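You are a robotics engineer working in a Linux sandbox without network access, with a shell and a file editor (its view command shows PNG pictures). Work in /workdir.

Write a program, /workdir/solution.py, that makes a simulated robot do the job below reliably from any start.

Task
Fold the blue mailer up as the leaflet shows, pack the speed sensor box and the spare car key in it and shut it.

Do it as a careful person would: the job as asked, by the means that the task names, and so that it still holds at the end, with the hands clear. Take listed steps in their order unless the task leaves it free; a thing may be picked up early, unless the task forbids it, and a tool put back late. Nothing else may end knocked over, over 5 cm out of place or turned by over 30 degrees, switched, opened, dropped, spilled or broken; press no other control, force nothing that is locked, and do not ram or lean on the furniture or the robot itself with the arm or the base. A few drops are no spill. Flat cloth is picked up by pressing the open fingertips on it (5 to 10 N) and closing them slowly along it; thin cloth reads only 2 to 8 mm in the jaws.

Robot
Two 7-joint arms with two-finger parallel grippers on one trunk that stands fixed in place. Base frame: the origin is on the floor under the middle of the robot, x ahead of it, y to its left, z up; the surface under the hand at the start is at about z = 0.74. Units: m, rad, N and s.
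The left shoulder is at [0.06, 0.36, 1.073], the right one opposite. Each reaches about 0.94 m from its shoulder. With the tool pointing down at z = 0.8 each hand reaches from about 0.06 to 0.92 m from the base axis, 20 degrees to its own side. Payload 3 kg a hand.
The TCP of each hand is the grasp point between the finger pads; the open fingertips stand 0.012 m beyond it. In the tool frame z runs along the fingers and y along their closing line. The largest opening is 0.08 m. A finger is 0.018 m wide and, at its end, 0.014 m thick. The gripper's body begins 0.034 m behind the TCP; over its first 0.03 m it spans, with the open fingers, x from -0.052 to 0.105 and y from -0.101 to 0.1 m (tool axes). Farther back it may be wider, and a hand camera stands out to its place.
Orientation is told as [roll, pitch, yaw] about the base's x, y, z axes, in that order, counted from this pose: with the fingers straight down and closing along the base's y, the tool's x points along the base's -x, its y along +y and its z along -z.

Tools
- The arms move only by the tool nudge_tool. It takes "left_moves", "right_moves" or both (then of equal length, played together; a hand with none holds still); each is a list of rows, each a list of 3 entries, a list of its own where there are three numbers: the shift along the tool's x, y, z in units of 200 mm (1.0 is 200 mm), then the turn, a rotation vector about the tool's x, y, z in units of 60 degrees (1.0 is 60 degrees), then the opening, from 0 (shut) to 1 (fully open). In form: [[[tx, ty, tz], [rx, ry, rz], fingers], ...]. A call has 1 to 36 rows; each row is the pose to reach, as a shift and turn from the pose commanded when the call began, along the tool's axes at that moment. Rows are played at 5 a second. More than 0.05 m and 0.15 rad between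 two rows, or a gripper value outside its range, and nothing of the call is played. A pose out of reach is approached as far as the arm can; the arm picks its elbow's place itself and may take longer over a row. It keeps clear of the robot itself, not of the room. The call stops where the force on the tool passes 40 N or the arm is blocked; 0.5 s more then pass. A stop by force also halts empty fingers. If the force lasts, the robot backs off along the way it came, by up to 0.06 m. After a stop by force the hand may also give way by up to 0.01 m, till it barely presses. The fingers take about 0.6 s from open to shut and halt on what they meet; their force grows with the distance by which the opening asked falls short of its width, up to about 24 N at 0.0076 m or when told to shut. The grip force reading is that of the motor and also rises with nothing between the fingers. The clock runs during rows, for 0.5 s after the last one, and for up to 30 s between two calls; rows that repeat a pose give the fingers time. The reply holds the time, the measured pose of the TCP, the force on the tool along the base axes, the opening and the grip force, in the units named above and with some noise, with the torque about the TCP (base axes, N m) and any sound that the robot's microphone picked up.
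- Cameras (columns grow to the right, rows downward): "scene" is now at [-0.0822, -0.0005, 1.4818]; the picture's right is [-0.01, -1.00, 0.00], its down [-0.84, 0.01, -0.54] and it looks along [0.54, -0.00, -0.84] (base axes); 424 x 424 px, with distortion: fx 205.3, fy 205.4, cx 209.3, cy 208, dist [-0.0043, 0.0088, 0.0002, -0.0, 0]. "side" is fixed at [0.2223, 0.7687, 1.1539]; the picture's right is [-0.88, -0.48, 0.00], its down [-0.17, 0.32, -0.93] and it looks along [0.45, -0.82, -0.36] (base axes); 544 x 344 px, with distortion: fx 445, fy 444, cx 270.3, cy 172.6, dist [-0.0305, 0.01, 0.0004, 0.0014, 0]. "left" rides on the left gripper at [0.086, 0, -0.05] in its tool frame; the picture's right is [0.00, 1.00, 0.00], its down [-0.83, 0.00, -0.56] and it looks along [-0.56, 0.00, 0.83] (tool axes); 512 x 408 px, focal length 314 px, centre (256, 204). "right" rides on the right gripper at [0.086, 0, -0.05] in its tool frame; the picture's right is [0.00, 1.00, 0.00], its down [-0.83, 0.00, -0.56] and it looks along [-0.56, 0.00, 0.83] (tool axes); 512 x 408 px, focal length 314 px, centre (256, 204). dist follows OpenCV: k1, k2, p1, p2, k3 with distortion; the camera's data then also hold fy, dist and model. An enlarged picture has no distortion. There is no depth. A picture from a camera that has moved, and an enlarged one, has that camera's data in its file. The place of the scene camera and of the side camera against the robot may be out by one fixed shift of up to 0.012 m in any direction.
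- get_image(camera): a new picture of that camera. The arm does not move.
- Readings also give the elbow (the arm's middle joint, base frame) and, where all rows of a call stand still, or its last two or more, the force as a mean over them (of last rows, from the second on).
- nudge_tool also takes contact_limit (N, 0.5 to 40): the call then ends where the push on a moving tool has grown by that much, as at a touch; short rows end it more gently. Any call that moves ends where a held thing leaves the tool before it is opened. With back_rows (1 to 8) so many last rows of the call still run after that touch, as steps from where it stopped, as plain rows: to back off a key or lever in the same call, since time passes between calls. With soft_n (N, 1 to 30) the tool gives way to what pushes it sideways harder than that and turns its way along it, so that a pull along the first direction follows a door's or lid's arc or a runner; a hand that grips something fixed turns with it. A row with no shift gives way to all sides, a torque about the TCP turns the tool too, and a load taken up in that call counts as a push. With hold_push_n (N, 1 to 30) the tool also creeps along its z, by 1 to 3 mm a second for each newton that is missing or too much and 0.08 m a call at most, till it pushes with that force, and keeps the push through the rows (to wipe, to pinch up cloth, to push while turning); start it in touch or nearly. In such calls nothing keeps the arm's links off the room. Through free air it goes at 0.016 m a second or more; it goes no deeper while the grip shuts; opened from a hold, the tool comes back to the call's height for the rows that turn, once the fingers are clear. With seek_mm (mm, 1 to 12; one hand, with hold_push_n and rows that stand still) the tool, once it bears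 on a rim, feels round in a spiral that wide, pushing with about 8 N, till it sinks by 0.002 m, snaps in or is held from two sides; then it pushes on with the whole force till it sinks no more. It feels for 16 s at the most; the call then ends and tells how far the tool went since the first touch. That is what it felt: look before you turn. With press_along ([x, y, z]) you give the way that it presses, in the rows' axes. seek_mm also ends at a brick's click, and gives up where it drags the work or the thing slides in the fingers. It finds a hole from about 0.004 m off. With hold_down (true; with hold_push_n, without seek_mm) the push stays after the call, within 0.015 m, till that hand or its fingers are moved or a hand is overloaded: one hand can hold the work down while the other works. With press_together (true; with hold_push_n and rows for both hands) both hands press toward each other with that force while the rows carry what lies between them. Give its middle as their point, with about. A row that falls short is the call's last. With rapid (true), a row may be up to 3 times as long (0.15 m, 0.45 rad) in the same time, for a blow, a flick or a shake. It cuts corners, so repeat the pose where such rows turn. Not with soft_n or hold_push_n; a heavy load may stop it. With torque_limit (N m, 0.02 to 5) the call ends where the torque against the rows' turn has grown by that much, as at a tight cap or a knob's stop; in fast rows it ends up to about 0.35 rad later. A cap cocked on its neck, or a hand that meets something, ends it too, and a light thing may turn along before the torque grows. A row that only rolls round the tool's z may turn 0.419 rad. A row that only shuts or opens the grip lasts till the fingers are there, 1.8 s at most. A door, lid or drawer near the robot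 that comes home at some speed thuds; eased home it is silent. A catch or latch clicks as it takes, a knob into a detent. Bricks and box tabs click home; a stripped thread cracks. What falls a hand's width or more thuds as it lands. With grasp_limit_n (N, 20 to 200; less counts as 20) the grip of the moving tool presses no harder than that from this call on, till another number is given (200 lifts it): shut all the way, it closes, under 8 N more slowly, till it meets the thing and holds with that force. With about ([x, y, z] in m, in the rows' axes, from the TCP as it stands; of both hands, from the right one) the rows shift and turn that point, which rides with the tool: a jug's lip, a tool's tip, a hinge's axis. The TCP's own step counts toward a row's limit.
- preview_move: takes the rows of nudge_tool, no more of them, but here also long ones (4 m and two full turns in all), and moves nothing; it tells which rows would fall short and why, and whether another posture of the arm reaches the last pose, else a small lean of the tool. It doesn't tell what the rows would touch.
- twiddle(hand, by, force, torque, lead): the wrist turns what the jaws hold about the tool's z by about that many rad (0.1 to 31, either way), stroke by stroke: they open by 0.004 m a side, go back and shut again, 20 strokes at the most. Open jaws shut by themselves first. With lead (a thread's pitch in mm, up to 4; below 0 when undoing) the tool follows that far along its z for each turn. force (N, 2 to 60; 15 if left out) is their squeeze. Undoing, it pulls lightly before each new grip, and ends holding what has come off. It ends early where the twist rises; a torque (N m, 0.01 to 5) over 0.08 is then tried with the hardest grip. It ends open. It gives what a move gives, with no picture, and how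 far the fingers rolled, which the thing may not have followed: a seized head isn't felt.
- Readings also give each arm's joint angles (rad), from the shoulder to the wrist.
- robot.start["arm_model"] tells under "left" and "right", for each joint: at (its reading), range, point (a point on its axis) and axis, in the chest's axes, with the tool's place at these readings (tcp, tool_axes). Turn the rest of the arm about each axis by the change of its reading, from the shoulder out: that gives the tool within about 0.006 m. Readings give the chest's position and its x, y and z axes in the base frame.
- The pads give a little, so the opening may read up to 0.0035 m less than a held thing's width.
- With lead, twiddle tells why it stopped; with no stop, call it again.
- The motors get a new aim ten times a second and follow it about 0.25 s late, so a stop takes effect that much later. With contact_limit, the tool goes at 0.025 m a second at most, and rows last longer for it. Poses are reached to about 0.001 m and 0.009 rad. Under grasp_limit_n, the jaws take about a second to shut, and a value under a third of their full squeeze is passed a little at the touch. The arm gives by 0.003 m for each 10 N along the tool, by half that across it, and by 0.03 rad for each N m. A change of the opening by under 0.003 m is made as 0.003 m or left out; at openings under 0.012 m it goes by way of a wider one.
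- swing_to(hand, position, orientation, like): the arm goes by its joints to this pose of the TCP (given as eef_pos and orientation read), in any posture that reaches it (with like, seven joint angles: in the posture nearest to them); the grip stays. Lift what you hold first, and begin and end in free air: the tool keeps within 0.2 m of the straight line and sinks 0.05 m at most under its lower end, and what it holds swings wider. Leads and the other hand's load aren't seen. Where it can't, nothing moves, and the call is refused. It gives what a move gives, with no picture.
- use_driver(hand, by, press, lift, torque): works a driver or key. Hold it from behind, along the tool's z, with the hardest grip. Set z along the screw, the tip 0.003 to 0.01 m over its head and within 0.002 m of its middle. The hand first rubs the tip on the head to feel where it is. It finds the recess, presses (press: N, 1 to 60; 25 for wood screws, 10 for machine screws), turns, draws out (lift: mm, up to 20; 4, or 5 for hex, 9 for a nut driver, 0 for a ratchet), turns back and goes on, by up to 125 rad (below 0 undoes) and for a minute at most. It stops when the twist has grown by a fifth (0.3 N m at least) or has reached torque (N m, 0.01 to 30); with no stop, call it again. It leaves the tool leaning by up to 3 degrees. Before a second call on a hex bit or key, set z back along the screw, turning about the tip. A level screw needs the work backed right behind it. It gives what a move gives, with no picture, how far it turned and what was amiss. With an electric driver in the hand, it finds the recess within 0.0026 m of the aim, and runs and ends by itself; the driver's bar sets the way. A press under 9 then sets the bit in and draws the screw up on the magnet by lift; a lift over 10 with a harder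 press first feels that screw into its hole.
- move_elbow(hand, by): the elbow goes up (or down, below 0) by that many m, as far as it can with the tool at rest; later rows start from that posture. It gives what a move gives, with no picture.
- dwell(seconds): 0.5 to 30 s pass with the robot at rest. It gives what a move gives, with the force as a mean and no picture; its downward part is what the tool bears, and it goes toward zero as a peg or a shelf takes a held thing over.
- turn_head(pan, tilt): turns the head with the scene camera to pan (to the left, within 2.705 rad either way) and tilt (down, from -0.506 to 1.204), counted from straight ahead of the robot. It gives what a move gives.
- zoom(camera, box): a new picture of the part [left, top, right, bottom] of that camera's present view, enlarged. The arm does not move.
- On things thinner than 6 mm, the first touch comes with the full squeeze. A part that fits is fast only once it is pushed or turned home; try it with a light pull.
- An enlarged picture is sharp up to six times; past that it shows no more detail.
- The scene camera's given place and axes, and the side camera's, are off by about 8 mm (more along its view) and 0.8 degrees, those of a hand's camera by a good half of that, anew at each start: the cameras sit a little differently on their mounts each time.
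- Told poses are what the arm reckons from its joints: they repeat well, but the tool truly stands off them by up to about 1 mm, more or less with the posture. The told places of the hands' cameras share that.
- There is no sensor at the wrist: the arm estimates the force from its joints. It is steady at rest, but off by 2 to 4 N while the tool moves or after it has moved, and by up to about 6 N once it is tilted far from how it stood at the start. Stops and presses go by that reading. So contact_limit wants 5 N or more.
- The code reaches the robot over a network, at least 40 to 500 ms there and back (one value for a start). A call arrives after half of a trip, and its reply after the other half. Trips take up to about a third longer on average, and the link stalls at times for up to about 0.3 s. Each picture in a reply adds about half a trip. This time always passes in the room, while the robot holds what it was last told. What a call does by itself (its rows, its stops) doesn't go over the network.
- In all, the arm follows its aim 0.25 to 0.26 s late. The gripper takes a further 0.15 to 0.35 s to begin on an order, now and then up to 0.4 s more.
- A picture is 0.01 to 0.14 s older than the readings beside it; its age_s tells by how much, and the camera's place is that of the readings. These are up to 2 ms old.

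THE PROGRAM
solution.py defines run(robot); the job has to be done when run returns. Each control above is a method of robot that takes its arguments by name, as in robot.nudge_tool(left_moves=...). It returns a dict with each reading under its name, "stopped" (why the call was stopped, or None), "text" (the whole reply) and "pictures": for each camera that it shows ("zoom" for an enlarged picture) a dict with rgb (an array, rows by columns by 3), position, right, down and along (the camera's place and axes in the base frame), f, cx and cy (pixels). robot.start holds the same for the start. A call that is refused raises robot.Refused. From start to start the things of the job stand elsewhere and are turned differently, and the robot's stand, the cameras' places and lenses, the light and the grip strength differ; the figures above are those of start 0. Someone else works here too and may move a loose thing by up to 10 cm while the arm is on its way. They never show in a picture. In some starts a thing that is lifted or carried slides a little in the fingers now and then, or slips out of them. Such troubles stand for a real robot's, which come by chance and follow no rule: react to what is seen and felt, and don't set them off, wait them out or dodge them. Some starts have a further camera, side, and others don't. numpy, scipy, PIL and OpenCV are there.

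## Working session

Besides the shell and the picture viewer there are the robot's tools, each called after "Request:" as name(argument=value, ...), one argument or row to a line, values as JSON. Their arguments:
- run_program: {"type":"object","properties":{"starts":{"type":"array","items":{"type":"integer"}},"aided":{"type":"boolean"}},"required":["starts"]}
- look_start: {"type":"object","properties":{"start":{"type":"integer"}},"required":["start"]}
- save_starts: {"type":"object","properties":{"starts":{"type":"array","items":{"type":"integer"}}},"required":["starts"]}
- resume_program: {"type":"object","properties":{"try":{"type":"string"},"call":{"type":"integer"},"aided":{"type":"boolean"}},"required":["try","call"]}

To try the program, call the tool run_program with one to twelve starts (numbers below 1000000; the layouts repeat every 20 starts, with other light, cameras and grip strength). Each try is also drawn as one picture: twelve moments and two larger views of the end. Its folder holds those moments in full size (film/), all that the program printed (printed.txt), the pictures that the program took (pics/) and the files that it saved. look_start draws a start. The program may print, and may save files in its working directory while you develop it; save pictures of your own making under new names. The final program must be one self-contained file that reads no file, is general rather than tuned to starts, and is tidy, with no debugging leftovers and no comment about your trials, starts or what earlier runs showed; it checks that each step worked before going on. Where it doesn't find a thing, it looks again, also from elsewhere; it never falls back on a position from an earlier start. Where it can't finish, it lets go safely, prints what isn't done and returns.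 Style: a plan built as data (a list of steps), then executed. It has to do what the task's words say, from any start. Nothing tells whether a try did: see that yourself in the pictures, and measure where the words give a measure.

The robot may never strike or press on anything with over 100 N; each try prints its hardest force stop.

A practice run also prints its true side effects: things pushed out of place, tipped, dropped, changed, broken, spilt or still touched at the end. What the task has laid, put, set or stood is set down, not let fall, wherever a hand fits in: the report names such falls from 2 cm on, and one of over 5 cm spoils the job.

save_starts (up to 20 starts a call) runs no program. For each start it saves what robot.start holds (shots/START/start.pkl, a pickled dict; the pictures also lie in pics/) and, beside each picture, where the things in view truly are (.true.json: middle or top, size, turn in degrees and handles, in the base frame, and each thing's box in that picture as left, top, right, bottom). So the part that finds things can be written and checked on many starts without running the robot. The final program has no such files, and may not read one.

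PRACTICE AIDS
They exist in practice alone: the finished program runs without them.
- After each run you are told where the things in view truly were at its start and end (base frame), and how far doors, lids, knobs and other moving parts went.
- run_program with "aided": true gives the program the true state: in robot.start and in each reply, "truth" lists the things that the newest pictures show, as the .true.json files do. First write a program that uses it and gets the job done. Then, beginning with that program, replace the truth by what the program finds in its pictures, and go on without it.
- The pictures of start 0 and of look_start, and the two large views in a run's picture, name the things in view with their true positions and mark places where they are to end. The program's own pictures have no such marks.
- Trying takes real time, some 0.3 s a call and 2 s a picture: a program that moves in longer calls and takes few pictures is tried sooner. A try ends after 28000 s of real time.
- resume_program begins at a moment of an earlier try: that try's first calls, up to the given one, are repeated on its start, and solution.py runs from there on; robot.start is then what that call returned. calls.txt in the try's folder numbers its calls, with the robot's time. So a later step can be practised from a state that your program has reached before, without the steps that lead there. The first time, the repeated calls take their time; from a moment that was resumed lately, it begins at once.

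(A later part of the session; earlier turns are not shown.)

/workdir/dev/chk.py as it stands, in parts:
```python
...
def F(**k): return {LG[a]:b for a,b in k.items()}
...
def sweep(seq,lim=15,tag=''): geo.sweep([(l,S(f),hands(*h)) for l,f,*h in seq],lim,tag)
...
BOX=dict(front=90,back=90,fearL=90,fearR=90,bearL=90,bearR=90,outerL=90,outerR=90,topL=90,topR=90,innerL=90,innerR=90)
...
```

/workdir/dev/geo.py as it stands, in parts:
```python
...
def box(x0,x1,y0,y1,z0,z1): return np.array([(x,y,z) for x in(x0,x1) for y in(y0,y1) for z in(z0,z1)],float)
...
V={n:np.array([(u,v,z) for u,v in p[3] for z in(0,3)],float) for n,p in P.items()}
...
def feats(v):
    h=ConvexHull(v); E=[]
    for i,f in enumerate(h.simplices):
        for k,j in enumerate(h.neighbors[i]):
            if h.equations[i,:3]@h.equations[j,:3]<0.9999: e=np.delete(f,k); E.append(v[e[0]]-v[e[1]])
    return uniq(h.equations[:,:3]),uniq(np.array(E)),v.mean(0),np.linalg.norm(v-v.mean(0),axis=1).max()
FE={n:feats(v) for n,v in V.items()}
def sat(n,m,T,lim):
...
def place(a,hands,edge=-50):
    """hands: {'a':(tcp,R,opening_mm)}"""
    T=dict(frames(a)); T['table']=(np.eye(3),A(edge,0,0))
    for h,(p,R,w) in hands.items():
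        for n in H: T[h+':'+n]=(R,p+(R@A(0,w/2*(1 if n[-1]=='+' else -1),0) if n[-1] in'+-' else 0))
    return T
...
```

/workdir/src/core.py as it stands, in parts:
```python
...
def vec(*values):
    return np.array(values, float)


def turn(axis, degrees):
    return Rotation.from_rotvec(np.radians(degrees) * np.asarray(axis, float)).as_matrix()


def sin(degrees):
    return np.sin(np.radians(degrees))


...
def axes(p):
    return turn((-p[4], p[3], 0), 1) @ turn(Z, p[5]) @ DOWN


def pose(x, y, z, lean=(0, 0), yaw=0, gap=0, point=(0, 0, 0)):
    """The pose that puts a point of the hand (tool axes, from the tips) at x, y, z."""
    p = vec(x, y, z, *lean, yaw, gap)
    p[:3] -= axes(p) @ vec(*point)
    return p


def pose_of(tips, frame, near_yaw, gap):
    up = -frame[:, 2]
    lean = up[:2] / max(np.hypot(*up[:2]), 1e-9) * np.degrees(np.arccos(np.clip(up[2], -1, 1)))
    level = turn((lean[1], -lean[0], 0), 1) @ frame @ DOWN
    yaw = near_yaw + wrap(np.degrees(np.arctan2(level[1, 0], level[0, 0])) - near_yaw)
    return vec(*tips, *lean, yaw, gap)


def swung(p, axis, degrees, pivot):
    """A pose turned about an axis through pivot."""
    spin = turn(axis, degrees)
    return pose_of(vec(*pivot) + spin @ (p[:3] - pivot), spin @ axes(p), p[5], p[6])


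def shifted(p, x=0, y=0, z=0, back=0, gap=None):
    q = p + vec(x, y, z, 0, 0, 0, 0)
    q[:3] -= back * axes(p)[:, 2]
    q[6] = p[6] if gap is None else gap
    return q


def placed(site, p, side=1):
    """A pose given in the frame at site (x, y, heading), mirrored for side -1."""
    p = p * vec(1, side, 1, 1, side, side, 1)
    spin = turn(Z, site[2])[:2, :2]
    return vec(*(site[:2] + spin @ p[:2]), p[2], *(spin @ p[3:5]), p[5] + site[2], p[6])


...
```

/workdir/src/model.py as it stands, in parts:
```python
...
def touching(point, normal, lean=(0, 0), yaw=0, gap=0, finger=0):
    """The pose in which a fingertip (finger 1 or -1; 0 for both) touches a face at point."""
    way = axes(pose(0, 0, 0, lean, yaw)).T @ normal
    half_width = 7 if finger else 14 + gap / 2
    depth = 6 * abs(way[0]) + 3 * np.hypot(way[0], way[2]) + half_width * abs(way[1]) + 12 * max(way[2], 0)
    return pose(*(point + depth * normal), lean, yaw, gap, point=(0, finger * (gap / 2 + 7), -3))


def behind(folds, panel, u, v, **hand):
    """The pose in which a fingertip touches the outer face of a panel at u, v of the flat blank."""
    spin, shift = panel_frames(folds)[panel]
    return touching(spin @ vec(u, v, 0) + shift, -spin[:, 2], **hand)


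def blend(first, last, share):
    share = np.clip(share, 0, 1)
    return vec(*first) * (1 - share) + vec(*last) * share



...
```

```bash
cd /workdir
cat > /tmp/pack.py <<'E'
exec(open('/workdir/dev/chk.py').read())
import sys,time
from scipy.optimize import differential_evolution, minimize
wing=float(sys.argv[1]); flap=float(sys.argv[2]); seed=int(sys.argv[3])
geo.V['item']=geo.box(-20,20,-50,50,-10,10); geo.FE['item']=geo.feats(geo.V['item'])
geo.V['sideL']=geo.box(-52,52,80.2,89.7,0,65); geo.V['sideR']=geo.box(-52,52,-89.7,-80.2,0,65)
for n in('sideL','sideR'): geo.FE[n]=geo.feats(geo.V[n])
A=dict(BOX,wingL=wing,wingR=wing,flap=flap)
OB=['front','back','lid','flap','wingL','wingR','sideL','sideR','table']
HP=['tip+','tip-','fin+','fin-','palm','block','cam','stalk','cable','l7','btn']
def build(x):
    u,v,z,yaw,pitch,roll,e,gam,h=x
    Ri=turn(Z,yaw)@turn(X,pitch)@turn(Y,roll); c=vec(u,v,z)
    g=pose(0,e,-10+h,lean=(0,gam),yaw=-90,gap=46)
    return Ri,c,Ri@axes(g),c+Ri@g[:3]
def clear(x,verbose=False):
    Ri,c,R,tips=build(x)
    T=geo.place(A,{'a':(tips-R[:,2]*12.5,R,46)},-400); T['table']=(np.eye(3),vec(-300,0,0)); T['item']=(Ri,c); T['sideL']=T['sideR']=(np.eye(3),np.zeros(3))
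    pen=0
    for n in ['a:'+h for h in HP]+['item']:
        for m in OB+(['base'] if n=='item' else []):
            need=0 if m=='base' else 3
            d=geo.sat(n,m,T,need+0.01 if not verbose else 8)
            pen+=max(0,need-d)
            if verbose and d<8: print('  ',n,m,round(d,1),end=';')
    P=geo.V['item']@turn(Z,x[3]).T+c
    pen+=max(0,abs(P[:,0]).max()-48)+max(0,abs(P[:,1]).max()-76)
    pen+=max(0,2+9*abs(sin(x[7]))-x[8])
    return pen
f=lambda x: x[2]-13+5*clear(x)+0.02*abs(x[5])+0.02*abs(x[4])
t=time.time()
r=differential_evolution(f,[(-25,25),(-28,28),(13,80),(-45,45),(-55,55),(-40,40),(-42,42),(-45,45),(2,12)],popsize=8,maxiter=260,seed=seed,tol=1e-4,polish=False,recombination=0.9,mutation=(0.4,0.8))
print('wing',wing,'flap',flap,'f',round(r.fun,1),np.round(r.x,1),'pen',round(clear(r.x,True),2),round(time.time()-t))
Ri,c,R,tips=build(r.x); print(np.round(pose_of(tips,R,-90,46),1))
E
(OMP_NUM_THREADS=1 python3 /tmp/pack.py 0 0 1 & OMP_NUM_THREADS=1 python3 /tmp/pack.py 0 0 2; wait)
```

```text
   a:fin- front 3.0;   a:palm front 3.0;   a:palm lid 3.0;   a:palm sideL 4.2;   a:block front 5.8;   a:cam lid 7.5;   item front 3.9;   item back 4.7;   item lid 3.9;   item table 3.0;   item base 0.0;wing 0.0 flap 0.0 f 30.0 [ -0.   -2.2  42.  -41.2  28.5 -23.8  20.2   0.7  12. ] pen 0 14
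[  10.5   11.    53.2  -35.8   -3.4 -137.5   46. ]
   a:fin- front 3.0;   a:palm front 3.0;   a:palm lid 3.0;   a:palm wingR 3.8;   a:block front 3.4;   item front 3.9;   item back 4.6;   item lid 3.9;   item table 3.0;   item base -0.0;wing 0.0 flap 0.0 f 30.0 [  0.  -19.7  41.9 -41.2  28.7 -23.   21.6  -1.9  12. ] pen 0.0 22
[  11.3   -5.6   53.9  -37.2   -6.  -136.8   46. ]
```

```bash
cd /workdir && sed -i 's/pen+=max(0,abs(P\[:,0\]).max()-48)+max(0,abs(P\[:,1\]).max()-76)/pen+=max(0,P[:,0].max()-48)+max(0,-42-P[:,0].min())+max(0,abs(P[:,1]).max()-72)/; s/(-45,45),(-55,55)/(-YM,YM),(-55,55)/; s/seed=int(sys.argv\[3\])/seed=int(sys.argv[3]); YM=float(sys.argv[4])/; s/popsize=8,maxiter=260/popsize=14,maxiter=400/' /tmp/pack.py && export OMP_NUM_THREADS=1; for ym in 45 20 5; do (python3 /tmp/pack.py 0 0 1 $ym & python3 /tmp/pack.py 0 0 2 $ym; wait) | sed 's/.*wing 0/wing 0/'; done
```

```text
wing 0.0 flap 0.0 f 31.8 [ -1.5   4.1  43.6 -27.   27.3 -35.7  42.    2.4  12. ] pen 0 31
[  14.1   37.2   64.3  -42.3   -2.2 -126.7   46. ]
wing 0.0 flap 0.0 f 31.8 [ -1.5  -0.8  43.5 -27.   27.3 -35.8  42.    2.6  12. ] pen 0 33
[  14.1   32.3   64.3  -42.2   -1.8 -126.7   46. ]
wing 0.0 flap 0.0 f 33.8 [ -6.1 -17.   45.5 -20.   30.6 -35.6  42.   11.6  12. ] pen 0 30
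[   4.9   16.6   68.2  -38.    -1.4 -123.4   46. ]
wing 0.0 flap 0.0 f 33.8 [ -6.1  -9.4  45.4  20.  -30.4 -36.2 -42.  -13.1  12. ] pen 0 34
[  4.9 -43.   68.1 -37.6  -0.4 -56.   46. ]
wing 0.0 flap 0.0 f 35.8 [ -9.   14.9  47.4   5.  -33.8 -36.3 -42.  -21.7  12. ] pen 0 28
[ -7.2 -19.   72.1 -33.9   3.7 -67.5  46. ]
wing 0.0 flap 0.0 f 35.8 [ -9.   20.   47.4  -5.   34.4 -34.8  42.   16.   12. ] pen 0 29
[  -7.2   53.7   72.5  -34.7  -10.4 -110.4   46. ]
```

```bash
cd /workdir && sed -i 's/need=0 if m==.base. else 3/need=0 if m=="base" else NEED/; s/YM=float(sys.argv\[4\])/YM=float(sys.argv[4]); NEED=float(sys.argv[5])/; s/(-42,42),(-45,45),(2,12)/(0,38),(-45,45),(2,9)/; s/for m in OB+(\[.base.\] if n==.item. else \[\]):/for m in (OB[:-1]+["base"] if n=="item" else OB):/' /tmp/pack.py && export OMP_NUM_THREADS=1; for nd in 4 6; do (python3 /tmp/pack.py 0 0 1 12 $nd & python3 /tmp/pack.py 0 0 2 0.1 $nd; wait) ; done; (python3 /tmp/pack.py 90 0 1 12 5 & python3 /tmp/pack.py 90 75 2 12 5; wait)
```

```text
   a:tip- front 4.0;   a:fin- front 4.0;   a:palm lid 5.7;   a:palm flap 4.0;   item base -0.0;wing 0.0 flap 0.0 f 38.9 [ -7.5   4.4  50.3  -0.1  38.8 -40.   38.   27.6   9. ] pen 0.0 23
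[  -6.8   34.5   73.5  -34.7   -3.8 -112.7   46. ]
   a:tip- front 5.8;   a:fin- front 4.0;   a:palm lid 5.4;   a:palm flap 4.0;   item base 0.0;wing 0.0 flap 0.0 f 37.3 [-11.6  -8.4  48.8 -12.   36.7 -36.3  38.   23.5   9. ] pen 0 25
[  -4.6   21.8   70.9  -33.8   -0.3 -120.8   46. ]
   a:tip- sideL 7.2;   a:fin- front 6.0;   a:palm lid 7.9;   a:palm flap 6.0;   item base 0.0;wing 0.0 flap 0.0 f 38.5 [-10.5  15.4  50.  -12.   38.3 -39.1  38.   27.5   9. ] pen 0 23
[  -3.6   44.9   72.9  -34.1    3.3 -123.9   46. ]
   a:tip- front 6.0;   a:fin- front 6.0;   a:palm lid 7.1;   a:palm flap 6.0;   item base 0.0;wing 0.0 flap 0.0 f 40.3 [ -6.5  17.1  51.7  -0.1  41.9 -40.   38.   21.1   9. ] pen 0 26
[  -5.8   45.9   76.5  -37.2  -12.9 -112.    46. ]
   a:fin+ flap 5.0;   a:palm flap -3.9;   item front 6.3;wing 90.0 flap 75.0 f 113.2 [-22.  -21.3  80.    0.   42.7 -40.   38.   35.2   9. ] pen 8.91 18
[ -21.4    7.2  105.2  -31.7    0.  -115.8   46. ]
   a:tip- sideL 6.8;   a:fin- front 5.0;   a:fin- sideL 7.8;   a:palm lid 6.8;   a:palm flap 5.0;   item base 0.0;wing 90.0 flap 0.0 f 37.9 [ -9.6  15.5  49.4 -12.   37.1 -38.9  38.   26.4   9. ] pen 0.0 26
[  -2.6   45.5   71.7  -34.4    3.2 -123.1   46. ]
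```

```bash
cd /workdir
cat > /tmp/s2.py <<'E'
exec(open('/workdir/dev/chk.py').read())
def mir(p): return placed(vec(0,0,0),p,-1)
hold=mir(pose(-33,85,42,lean=(-35,0),gap=9.5))
print('hold'); sweep([(0,F(**BOX,wingL=90,wingR=90),None,hold),(1,F(**BOX,wingL=90,wingR=90),None,shifted(hold,gap=34)),(2,F(**BOX,wingL=90,wingR=90),None,shifted(hold,gap=34,back=40))],20)
def stroke(a):
    lx,ly=blend((10,45),(-45,35),(a-45)/115)
    u,v=blend((157,119),(150,110),a/70) if a<90 else blend((150,110),(165,115),(a-90)/50)
    return behind(F(**BOX,wingL=a),'left wing',u,v,lean=(lx,ly))
sweep([(a,F(**BOX,wingL=a,wingR=90),stroke(a),hold) for a in range(-15,161,10)],20,'wing')
def back(lx,ly,yaw,z=40,gap=80): return touching(vec(53,0,z),X,lean=(lx,ly),yaw=yaw,gap=gap)
for k in [(45,0,0),(45,0,180),(50,-15,0),(55,0,180),(35,0,180)]:
    sweep([(0,F(**BOX,wingL=90,wingR=90),None,back(*k))],20,str(k))
def grip(phi,r=44,v=56,lean=80,gap=3,yaw=-90):
    p=pose(51.5,v,162+r,lean=(0,lean),yaw=yaw,gap=gap)
    return swung(p,-Y,phi,(51.5,0,162))
for r,v,lean,yaw in((44,56,90,-90),(44,56,75,-90),(47,56,75,-90),(48,54,65,-90),(47,56,75,90)):
  for phi in(95,105):
    sweep([(phi,F(**BOX,wingL=90,wingR=90,flap=phi),grip(phi,r,v,lean,yaw=yaw))],12,str((r,v,lean,yaw,phi)))
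E
python3 /tmp/s2.py
```

```text
hold
 b:fin+/front -8@0; b:tip+/front -0@0; b:tip+/fearR 3@0; b:tip-/fearR 4@0; b:tip-/front 5@0; b:fin+/fearR 9@0; b:fin-/fearR 10@0; b:fin-/front 11@0; b:palm/front 18@0; b:palm/outerR 19@0; b:palm/topR 20@0
wing b:fin+/front -8@-15; a:palm/flap -3@55; b:tip+/front -0@-15; a:tip-/wingL 0@95; a:tip+/wingL 0@5; b:tip+/fearR 3@-15; a:fin-/wingL 3@5; b:tip-/fearR 4@-15; a:fin+/wingL 4@-15; b:tip-/front 5@-15; b:fin+/fearR 9@-15; b:fin-/fearR 10@-15; b:fin-/front 11@-15; a:tip+/lid 14@155; a:palm/wingL 15@-15; a:tip-/lid 17@155; b:palm/front 18@-15; a:palm/lid 18@65; b:palm/outerR 19@-15; a:block/flap 19@155; b:palm/topR 20@-15
(45, 0, 0) b:cam/lid -9@0; b:stalk/lid -3@0; b:cam/flap -1@0; b:tip+/back 1@0; b:tip-/back 1@0; b:stalk/flap 8@0; b:fin+/back 11@0; b:fin-/back 11@0; b:tip+/lid 12@0; b:tip-/lid 12@0; b:fin+/lid 12@0; b:fin-/lid 12@0
(45, 0, 180) b:tip+/back 1@0; b:tip-/back 1@0; b:block/lid 5@0; b:cam/table 8@0; b:fin+/back 11@0; b:fin-/back 11@0; b:tip+/lid 12@0; b:tip-/lid 12@0; b:fin+/lid 12@0; b:fin-/lid 12@0
(50, -15, 0) b:cam/lid -12@0; b:cam/flap -5@0; b:tip-/back 1@0; b:stalk/lid 11@0; b:tip+/back 11@0; b:fin-/back 12@0; b:tip+/lid 13@0; b:stalk/flap 19@0
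(55, 0, 180) b:cam/table -9@0; b:tip+/back 1@0; b:tip-/back 1@0; b:stalk/table 11@0; b:tip+/lid 13@0; b:tip-/lid 13@0; b:fin+/back 13@0; b:fin-/back 13@0; b:fin+/lid 13@0; b:fin-/lid 13@0; b:block/lid 17@0
(35, 0, 180) b:block/lid -6@0; b:tip+/back 1@0; b:tip-/back 1@0; b:fin+/back 9@0; b:fin-/back 9@0; b:tip+/lid 10@0; b:tip-/lid 10@0; b:fin-/lid 10@0; b:fin+/lid 10@0
(44, 56, 90, -90, 95) a:fin-/wingL -4@95; a:tip+/flap -0@95; a:tip-/flap 0@95; a:tip-/wingL 2@95; a:fin+/flap 6@95; a:fin-/flap 6@95
(44, 56, 90, -90, 105) a:fin-/wingL -5@105; a:tip-/flap -0@105; a:tip+/flap 0@105; a:tip-/wingL 2@105; a:fin-/flap 6@105; a:fin+/flap 6@105; a:tip+/wingL 10@105
(44, 56, 75, -90, 95) a:fin-/wingL -2@95; a:tip+/flap -0@95; a:tip-/flap 0@95; a:tip-/wingL 0@95; a:fin+/flap 6@95; a:fin-/flap 6@95; a:palm/outerL 8@95; a:palm/topL 9@95
(44, 56, 75, -90, 105) a:fin-/wingL -8@105; a:tip-/flap 0@105; a:tip+/flap 0@105; a:tip-/wingL 0@105; a:fin-/flap 6@105; a:fin+/flap 6@105; a:palm/outerL 8@105; a:palm/topL 9@105; a:tip+/wingL 10@105; a:palm/bearL 11@105
(47, 56, 75, -90, 95) a:fin-/wingL -1@95; a:tip+/flap -0@95; a:tip-/flap -0@95; a:tip-/wingL 1@95; a:fin-/flap 6@95; a:fin+/flap 6@95; a:palm/outerL 8@95; a:palm/topL 9@95
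(47, 56, 75, -90, 105) a:fin-/wingL -7@105; a:tip-/flap 0@105; a:tip+/flap 0@105; a:tip-/wingL 0@105; a:fin-/flap 6@105; a:fin+/flap 6@105; a:palm/outerL 8@105; a:palm/topL 9@105; a:tip+/wingL 10@105; a:palm/bearL 11@105
(48, 54, 65, -90, 95) a:fin-/wingL -1@95; a:tip+/flap -0@95; a:tip-/flap -0@95; a:palm/outerL 1@95; a:palm/topL 2@95; a:tip-/wingL 3@95; a:palm/fearL 5@95; a:fin+/flap 6@95; a:fin-/flap 6@95; a:palm/innerL 7@95
(48, 54, 65, -90, 105) a:fin-/wingL -8@105; a:tip+/flap 0@105; a:tip-/flap 0@105; a:palm/outerL 1@105; a:tip-/wingL 2@105; a:palm/topL 2@105; a:fin+/flap 6@105; a:fin-/flap 6@105; a:palm/fearL 6@105; a:palm/innerL 7@105; a:palm/bearL 8@105; a:tip+/wingL 11@105
(47, 56, 75, 90, 95) a:fin+/wingL -1@95; a:tip-/flap -0@95; a:tip+/flap 0@95; a:tip+/wingL 1@95; a:fin-/flap 6@95; a:fin+/flap 6@95; a:palm/outerL 8@95; a:palm/topL 9@95
(47, 56, 75, 90, 105) a:fin+/wingL -7@105; a:tip+/flap 0@105; a:tip-/flap 0@105; a:tip+/wingL 0@105; a:fin+/flap 6@105; a:fin-/flap 6@105; a:palm/outerL 8@105; a:palm/topL 9@105; a:tip-/wingL 10@105; a:palm/bearL 11@105
```

```bash
cd /workdir && wc -l src/*.py dev/*.py && cat src/core.py
```

```text
  182 src/core.py
   75 src/model.py
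  177 src/steps.py
   22 dev/chk.py
   19 dev/e1.py
   26 dev/e2.py
   17 dev/e3.py
   35 dev/e4.py
  114 dev/geo.py
   65 dev/harness.py
  124 dev/lib0.py
    8 dev/mk.py
   13 dev/mont.py
   11 dev/ortho_all.py
   47 dev/x1.py
    6 dev/x10.py
   22 dev/x11.py
   15 dev/x2.py
   14 dev/x3.py
   17 dev/x4.py
   15 dev/x5.py
   22 dev/x6.py
   18 dev/x7.py
   10 dev/x8.py
   13 dev/x9.py
 1087 total
import re

import cv2
import numpy as np
from scipy.optimize import least_squares
from scipy.spatial.transform import Rotation

# Lengths are in mm and angles in degrees; heights count from the table top.
TABLE = np.array([0.0, 0.0, 740.0])
TIP = np.array([0.0, 0.0, 12.5])          # fingertips, in the tool frame
DOWN = np.diag([-1.0, 1.0, -1.0])         # tool axes with the fingers straight down
X, Y, Z = np.eye(3)
HAND = {1: "left", -1: "right"}
STIFFNESS = 3.0                           # N per mm along the tool


class Trouble(Exception):
    """A step did not go as planned."""


def vec(*values):
    return np.array(values, float)


def turn(axis, degrees):
    return Rotation.from_rotvec(np.radians(degrees) * np.asarray(axis, float)).as_matrix()


def sin(degrees):
    return np.sin(np.radians(degrees))


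def cos(degrees):
    return np.cos(np.radians(degrees))


def wrap(degrees, period=360.0):
    return (degrees + period / 2) % period - period / 2


def span(first, last, step):
    return np.linspace(first, last, int(np.ceil(abs(last - first) / step)) + 1)


# ---------------------------------------------------------------- hand poses
# A pose is [x, y, z, lean x, lean y, yaw, opening]: the point between the
# fingertips, the way the wrist leans, the turn about the tool and the jaw gap.

def axes(p):
    return turn((-p[4], p[3], 0), 1) @ turn(Z, p[5]) @ DOWN


def pose(x, y, z, lean=(0, 0), yaw=0, gap=0, point=(0, 0, 0)):
    """The pose that puts a point of the hand (tool axes, from the tips) at x, y, z."""
    p = vec(x, y, z, *lean, yaw, gap)
    p[:3] -= axes(p) @ vec(*point)
    return p


def pose_of(tips, frame, near_yaw, gap):
    up = -frame[:, 2]
    lean = up[:2] / max(np.hypot(*up[:2]), 1e-9) * np.degrees(np.arccos(np.clip(up[2], -1, 1)))
    level = turn((lean[1], -lean[0], 0), 1) @ frame @ DOWN
    yaw = near_yaw + wrap(np.degrees(np.arctan2(level[1, 0], level[0, 0])) - near_yaw)
    return vec(*tips, *lean, yaw, gap)


def swung(p, axis, degrees, pivot):
    """A pose turned about an axis through pivot."""
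    spin = turn(axis, degrees)
    return pose_of(vec(*pivot) + spin @ (p[:3] - pivot), spin @ axes(p), p[5], p[6])


def shifted(p, x=0, y=0, z=0, back=0, gap=None):
    q = p + vec(x, y, z, 0, 0, 0, 0)
    q[:3] -= back * axes(p)[:, 2]
    q[6] = p[6] if gap is None else gap
    return q


def placed(site, p, side=1):
    """A pose given in the frame at site (x, y, heading), mirrored for side -1."""
    p = p * vec(1, side, 1, 1, side, side, 1)
    spin = turn(Z, site[2])[:2, :2]
    return vec(*(site[:2] + spin @ p[:2]), p[2], *(spin @ p[3:5]), p[5] + site[2], p[6])


class Rig:
    """Both arms, driven through poses; hands are named by their side, 1 or -1."""

    def __init__(self, robot):
        self.robot = robot
        self.reading = robot.start
        self.aim = {side: self.measured(side, 0) for side in HAND}

    def tool(self, side):
        """Measured axes and TCP of a hand."""
        name = HAND[side]
        spin = Rotation.from_euler("xyz", self.reading[name + "_orientation"]).as_matrix()
        return spin @ DOWN, 1000 * vec(*self.reading[name + "_eef_pos"]) - TABLE

    def measured(self, side, near_yaw):
        frame, tcp = self.tool(side)
        return pose_of(tcp + frame @ TIP, frame, near_yaw, self.gap(side))

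    def gap(self, side):
        return 1000 * self.reading[HAND[side] + "_opening"]

    def force(self, side):
        name = HAND[side]
        return vec(*self.reading.get(name + "_mean force", self.reading[name + "_contact_force"]))

    def lag(self, side):
        """How far the hand stands from its aim."""
        return self.measured(side, self.aim[side][5])[:3] - self.aim[side][:3]

    def rows(self, side, poses, speed):
        rows, last = [], self.aim[side]
        for p in poses:
            shift = np.linalg.norm(shifted(p, back=TIP[2])[:3] - shifted(last, back=TIP[2])[:3])
            swing = np.linalg.norm(p[3:5] - last[3:5]) + abs(p[5] - last[5])
            count = max(1, int(np.ceil(max(shift / (speed / 5), swing / 8.2) - 1e-6)))
            rows += [last + (p - last) * (i + 1) / count for i in range(count)]
            last = p
        return rows

    def play(self, paths, carrying=False, **options):
        """Plays rows for one or both hands; tells whether they ran to their end."""
        length = max(map(len, paths.values()))
        paths = {side: rows + rows[-1:] * (length - len(rows)) for side, rows in paths.items()}
        while length := len(next(iter(paths.values()))):
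            count = min(length, 36)
            while any(abs(rows[count - 1][3:6] - self.aim[side][3:6]).sum() > 170 for side, rows in paths.items()):
                count -= 1
            moves = {HAND[side] + "_moves": [self.row(side, p) for p in rows[:count]] for side, rows in paths.items()}
            self.reading = self.robot.nudge_tool(**moves, **options)
            stop = self.reading["stopped"] or next(
                (line for line in self.reading["text"].splitlines() if "out of reach" in line), None)
            if stop:
                count = min(count, int((re.findall(r"row (\d+)", stop) or [count])[0]))
            for side, rows in paths.items():
                self.aim[side] = rows[count - 1].copy()
                if stop:
                    self.aim[side][:6] = self.measured(side, self.aim[side][5])[:6]
            if not stop:
                paths = {side: rows[count:] for side, rows in paths.items()}
            elif "left the tool" in stop and not carrying:
                paths = {side: [self.aim[side] + (rows[count - 1] - self.aim[side]) * share for share in (1 / 3, 2 / 3, 1)]
                         + rows[count:] for side, rows in paths.items()}
            elif "contact_limit" in options and "out of reach" not in stop:
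                return False
            else:
                raise Trouble(stop)
        return True

    def row(self, side, p):
        start, frame = shifted(self.aim[side], back=TIP[2])[:3], axes(self.aim[side])
        return [((shifted(p, back=TIP[2])[:3] - start) @ frame / 200).tolist(),
                (Rotation.from_matrix(frame.T @ axes(p)).as_rotvec(degrees=True) / 60).tolist(),
                float(np.clip(p[6] / 80, 0, 1))]

    def move(self, side, *legs, **options):
        """Moves through legs: poses, each with the last speed (mm/s) named before it."""
        return self.play({side: self.route(side, legs)}, **options)

    def move_both(self, legs):
        self.play({side: self.route(side, own) for side, own in legs.items()})

    def route(self, side, legs):
        rows, start, speed = [], self.aim[side], 220
        for leg in legs:
            if np.isscalar(leg):
                speed = leg
            else:
                rows += self.rows(side, [leg], speed)
                self.aim[side] = leg
        self.aim[side] = start
        return rows

    def wait(self, seconds):
        self.reading = self.robot.dwell(seconds=seconds)
```

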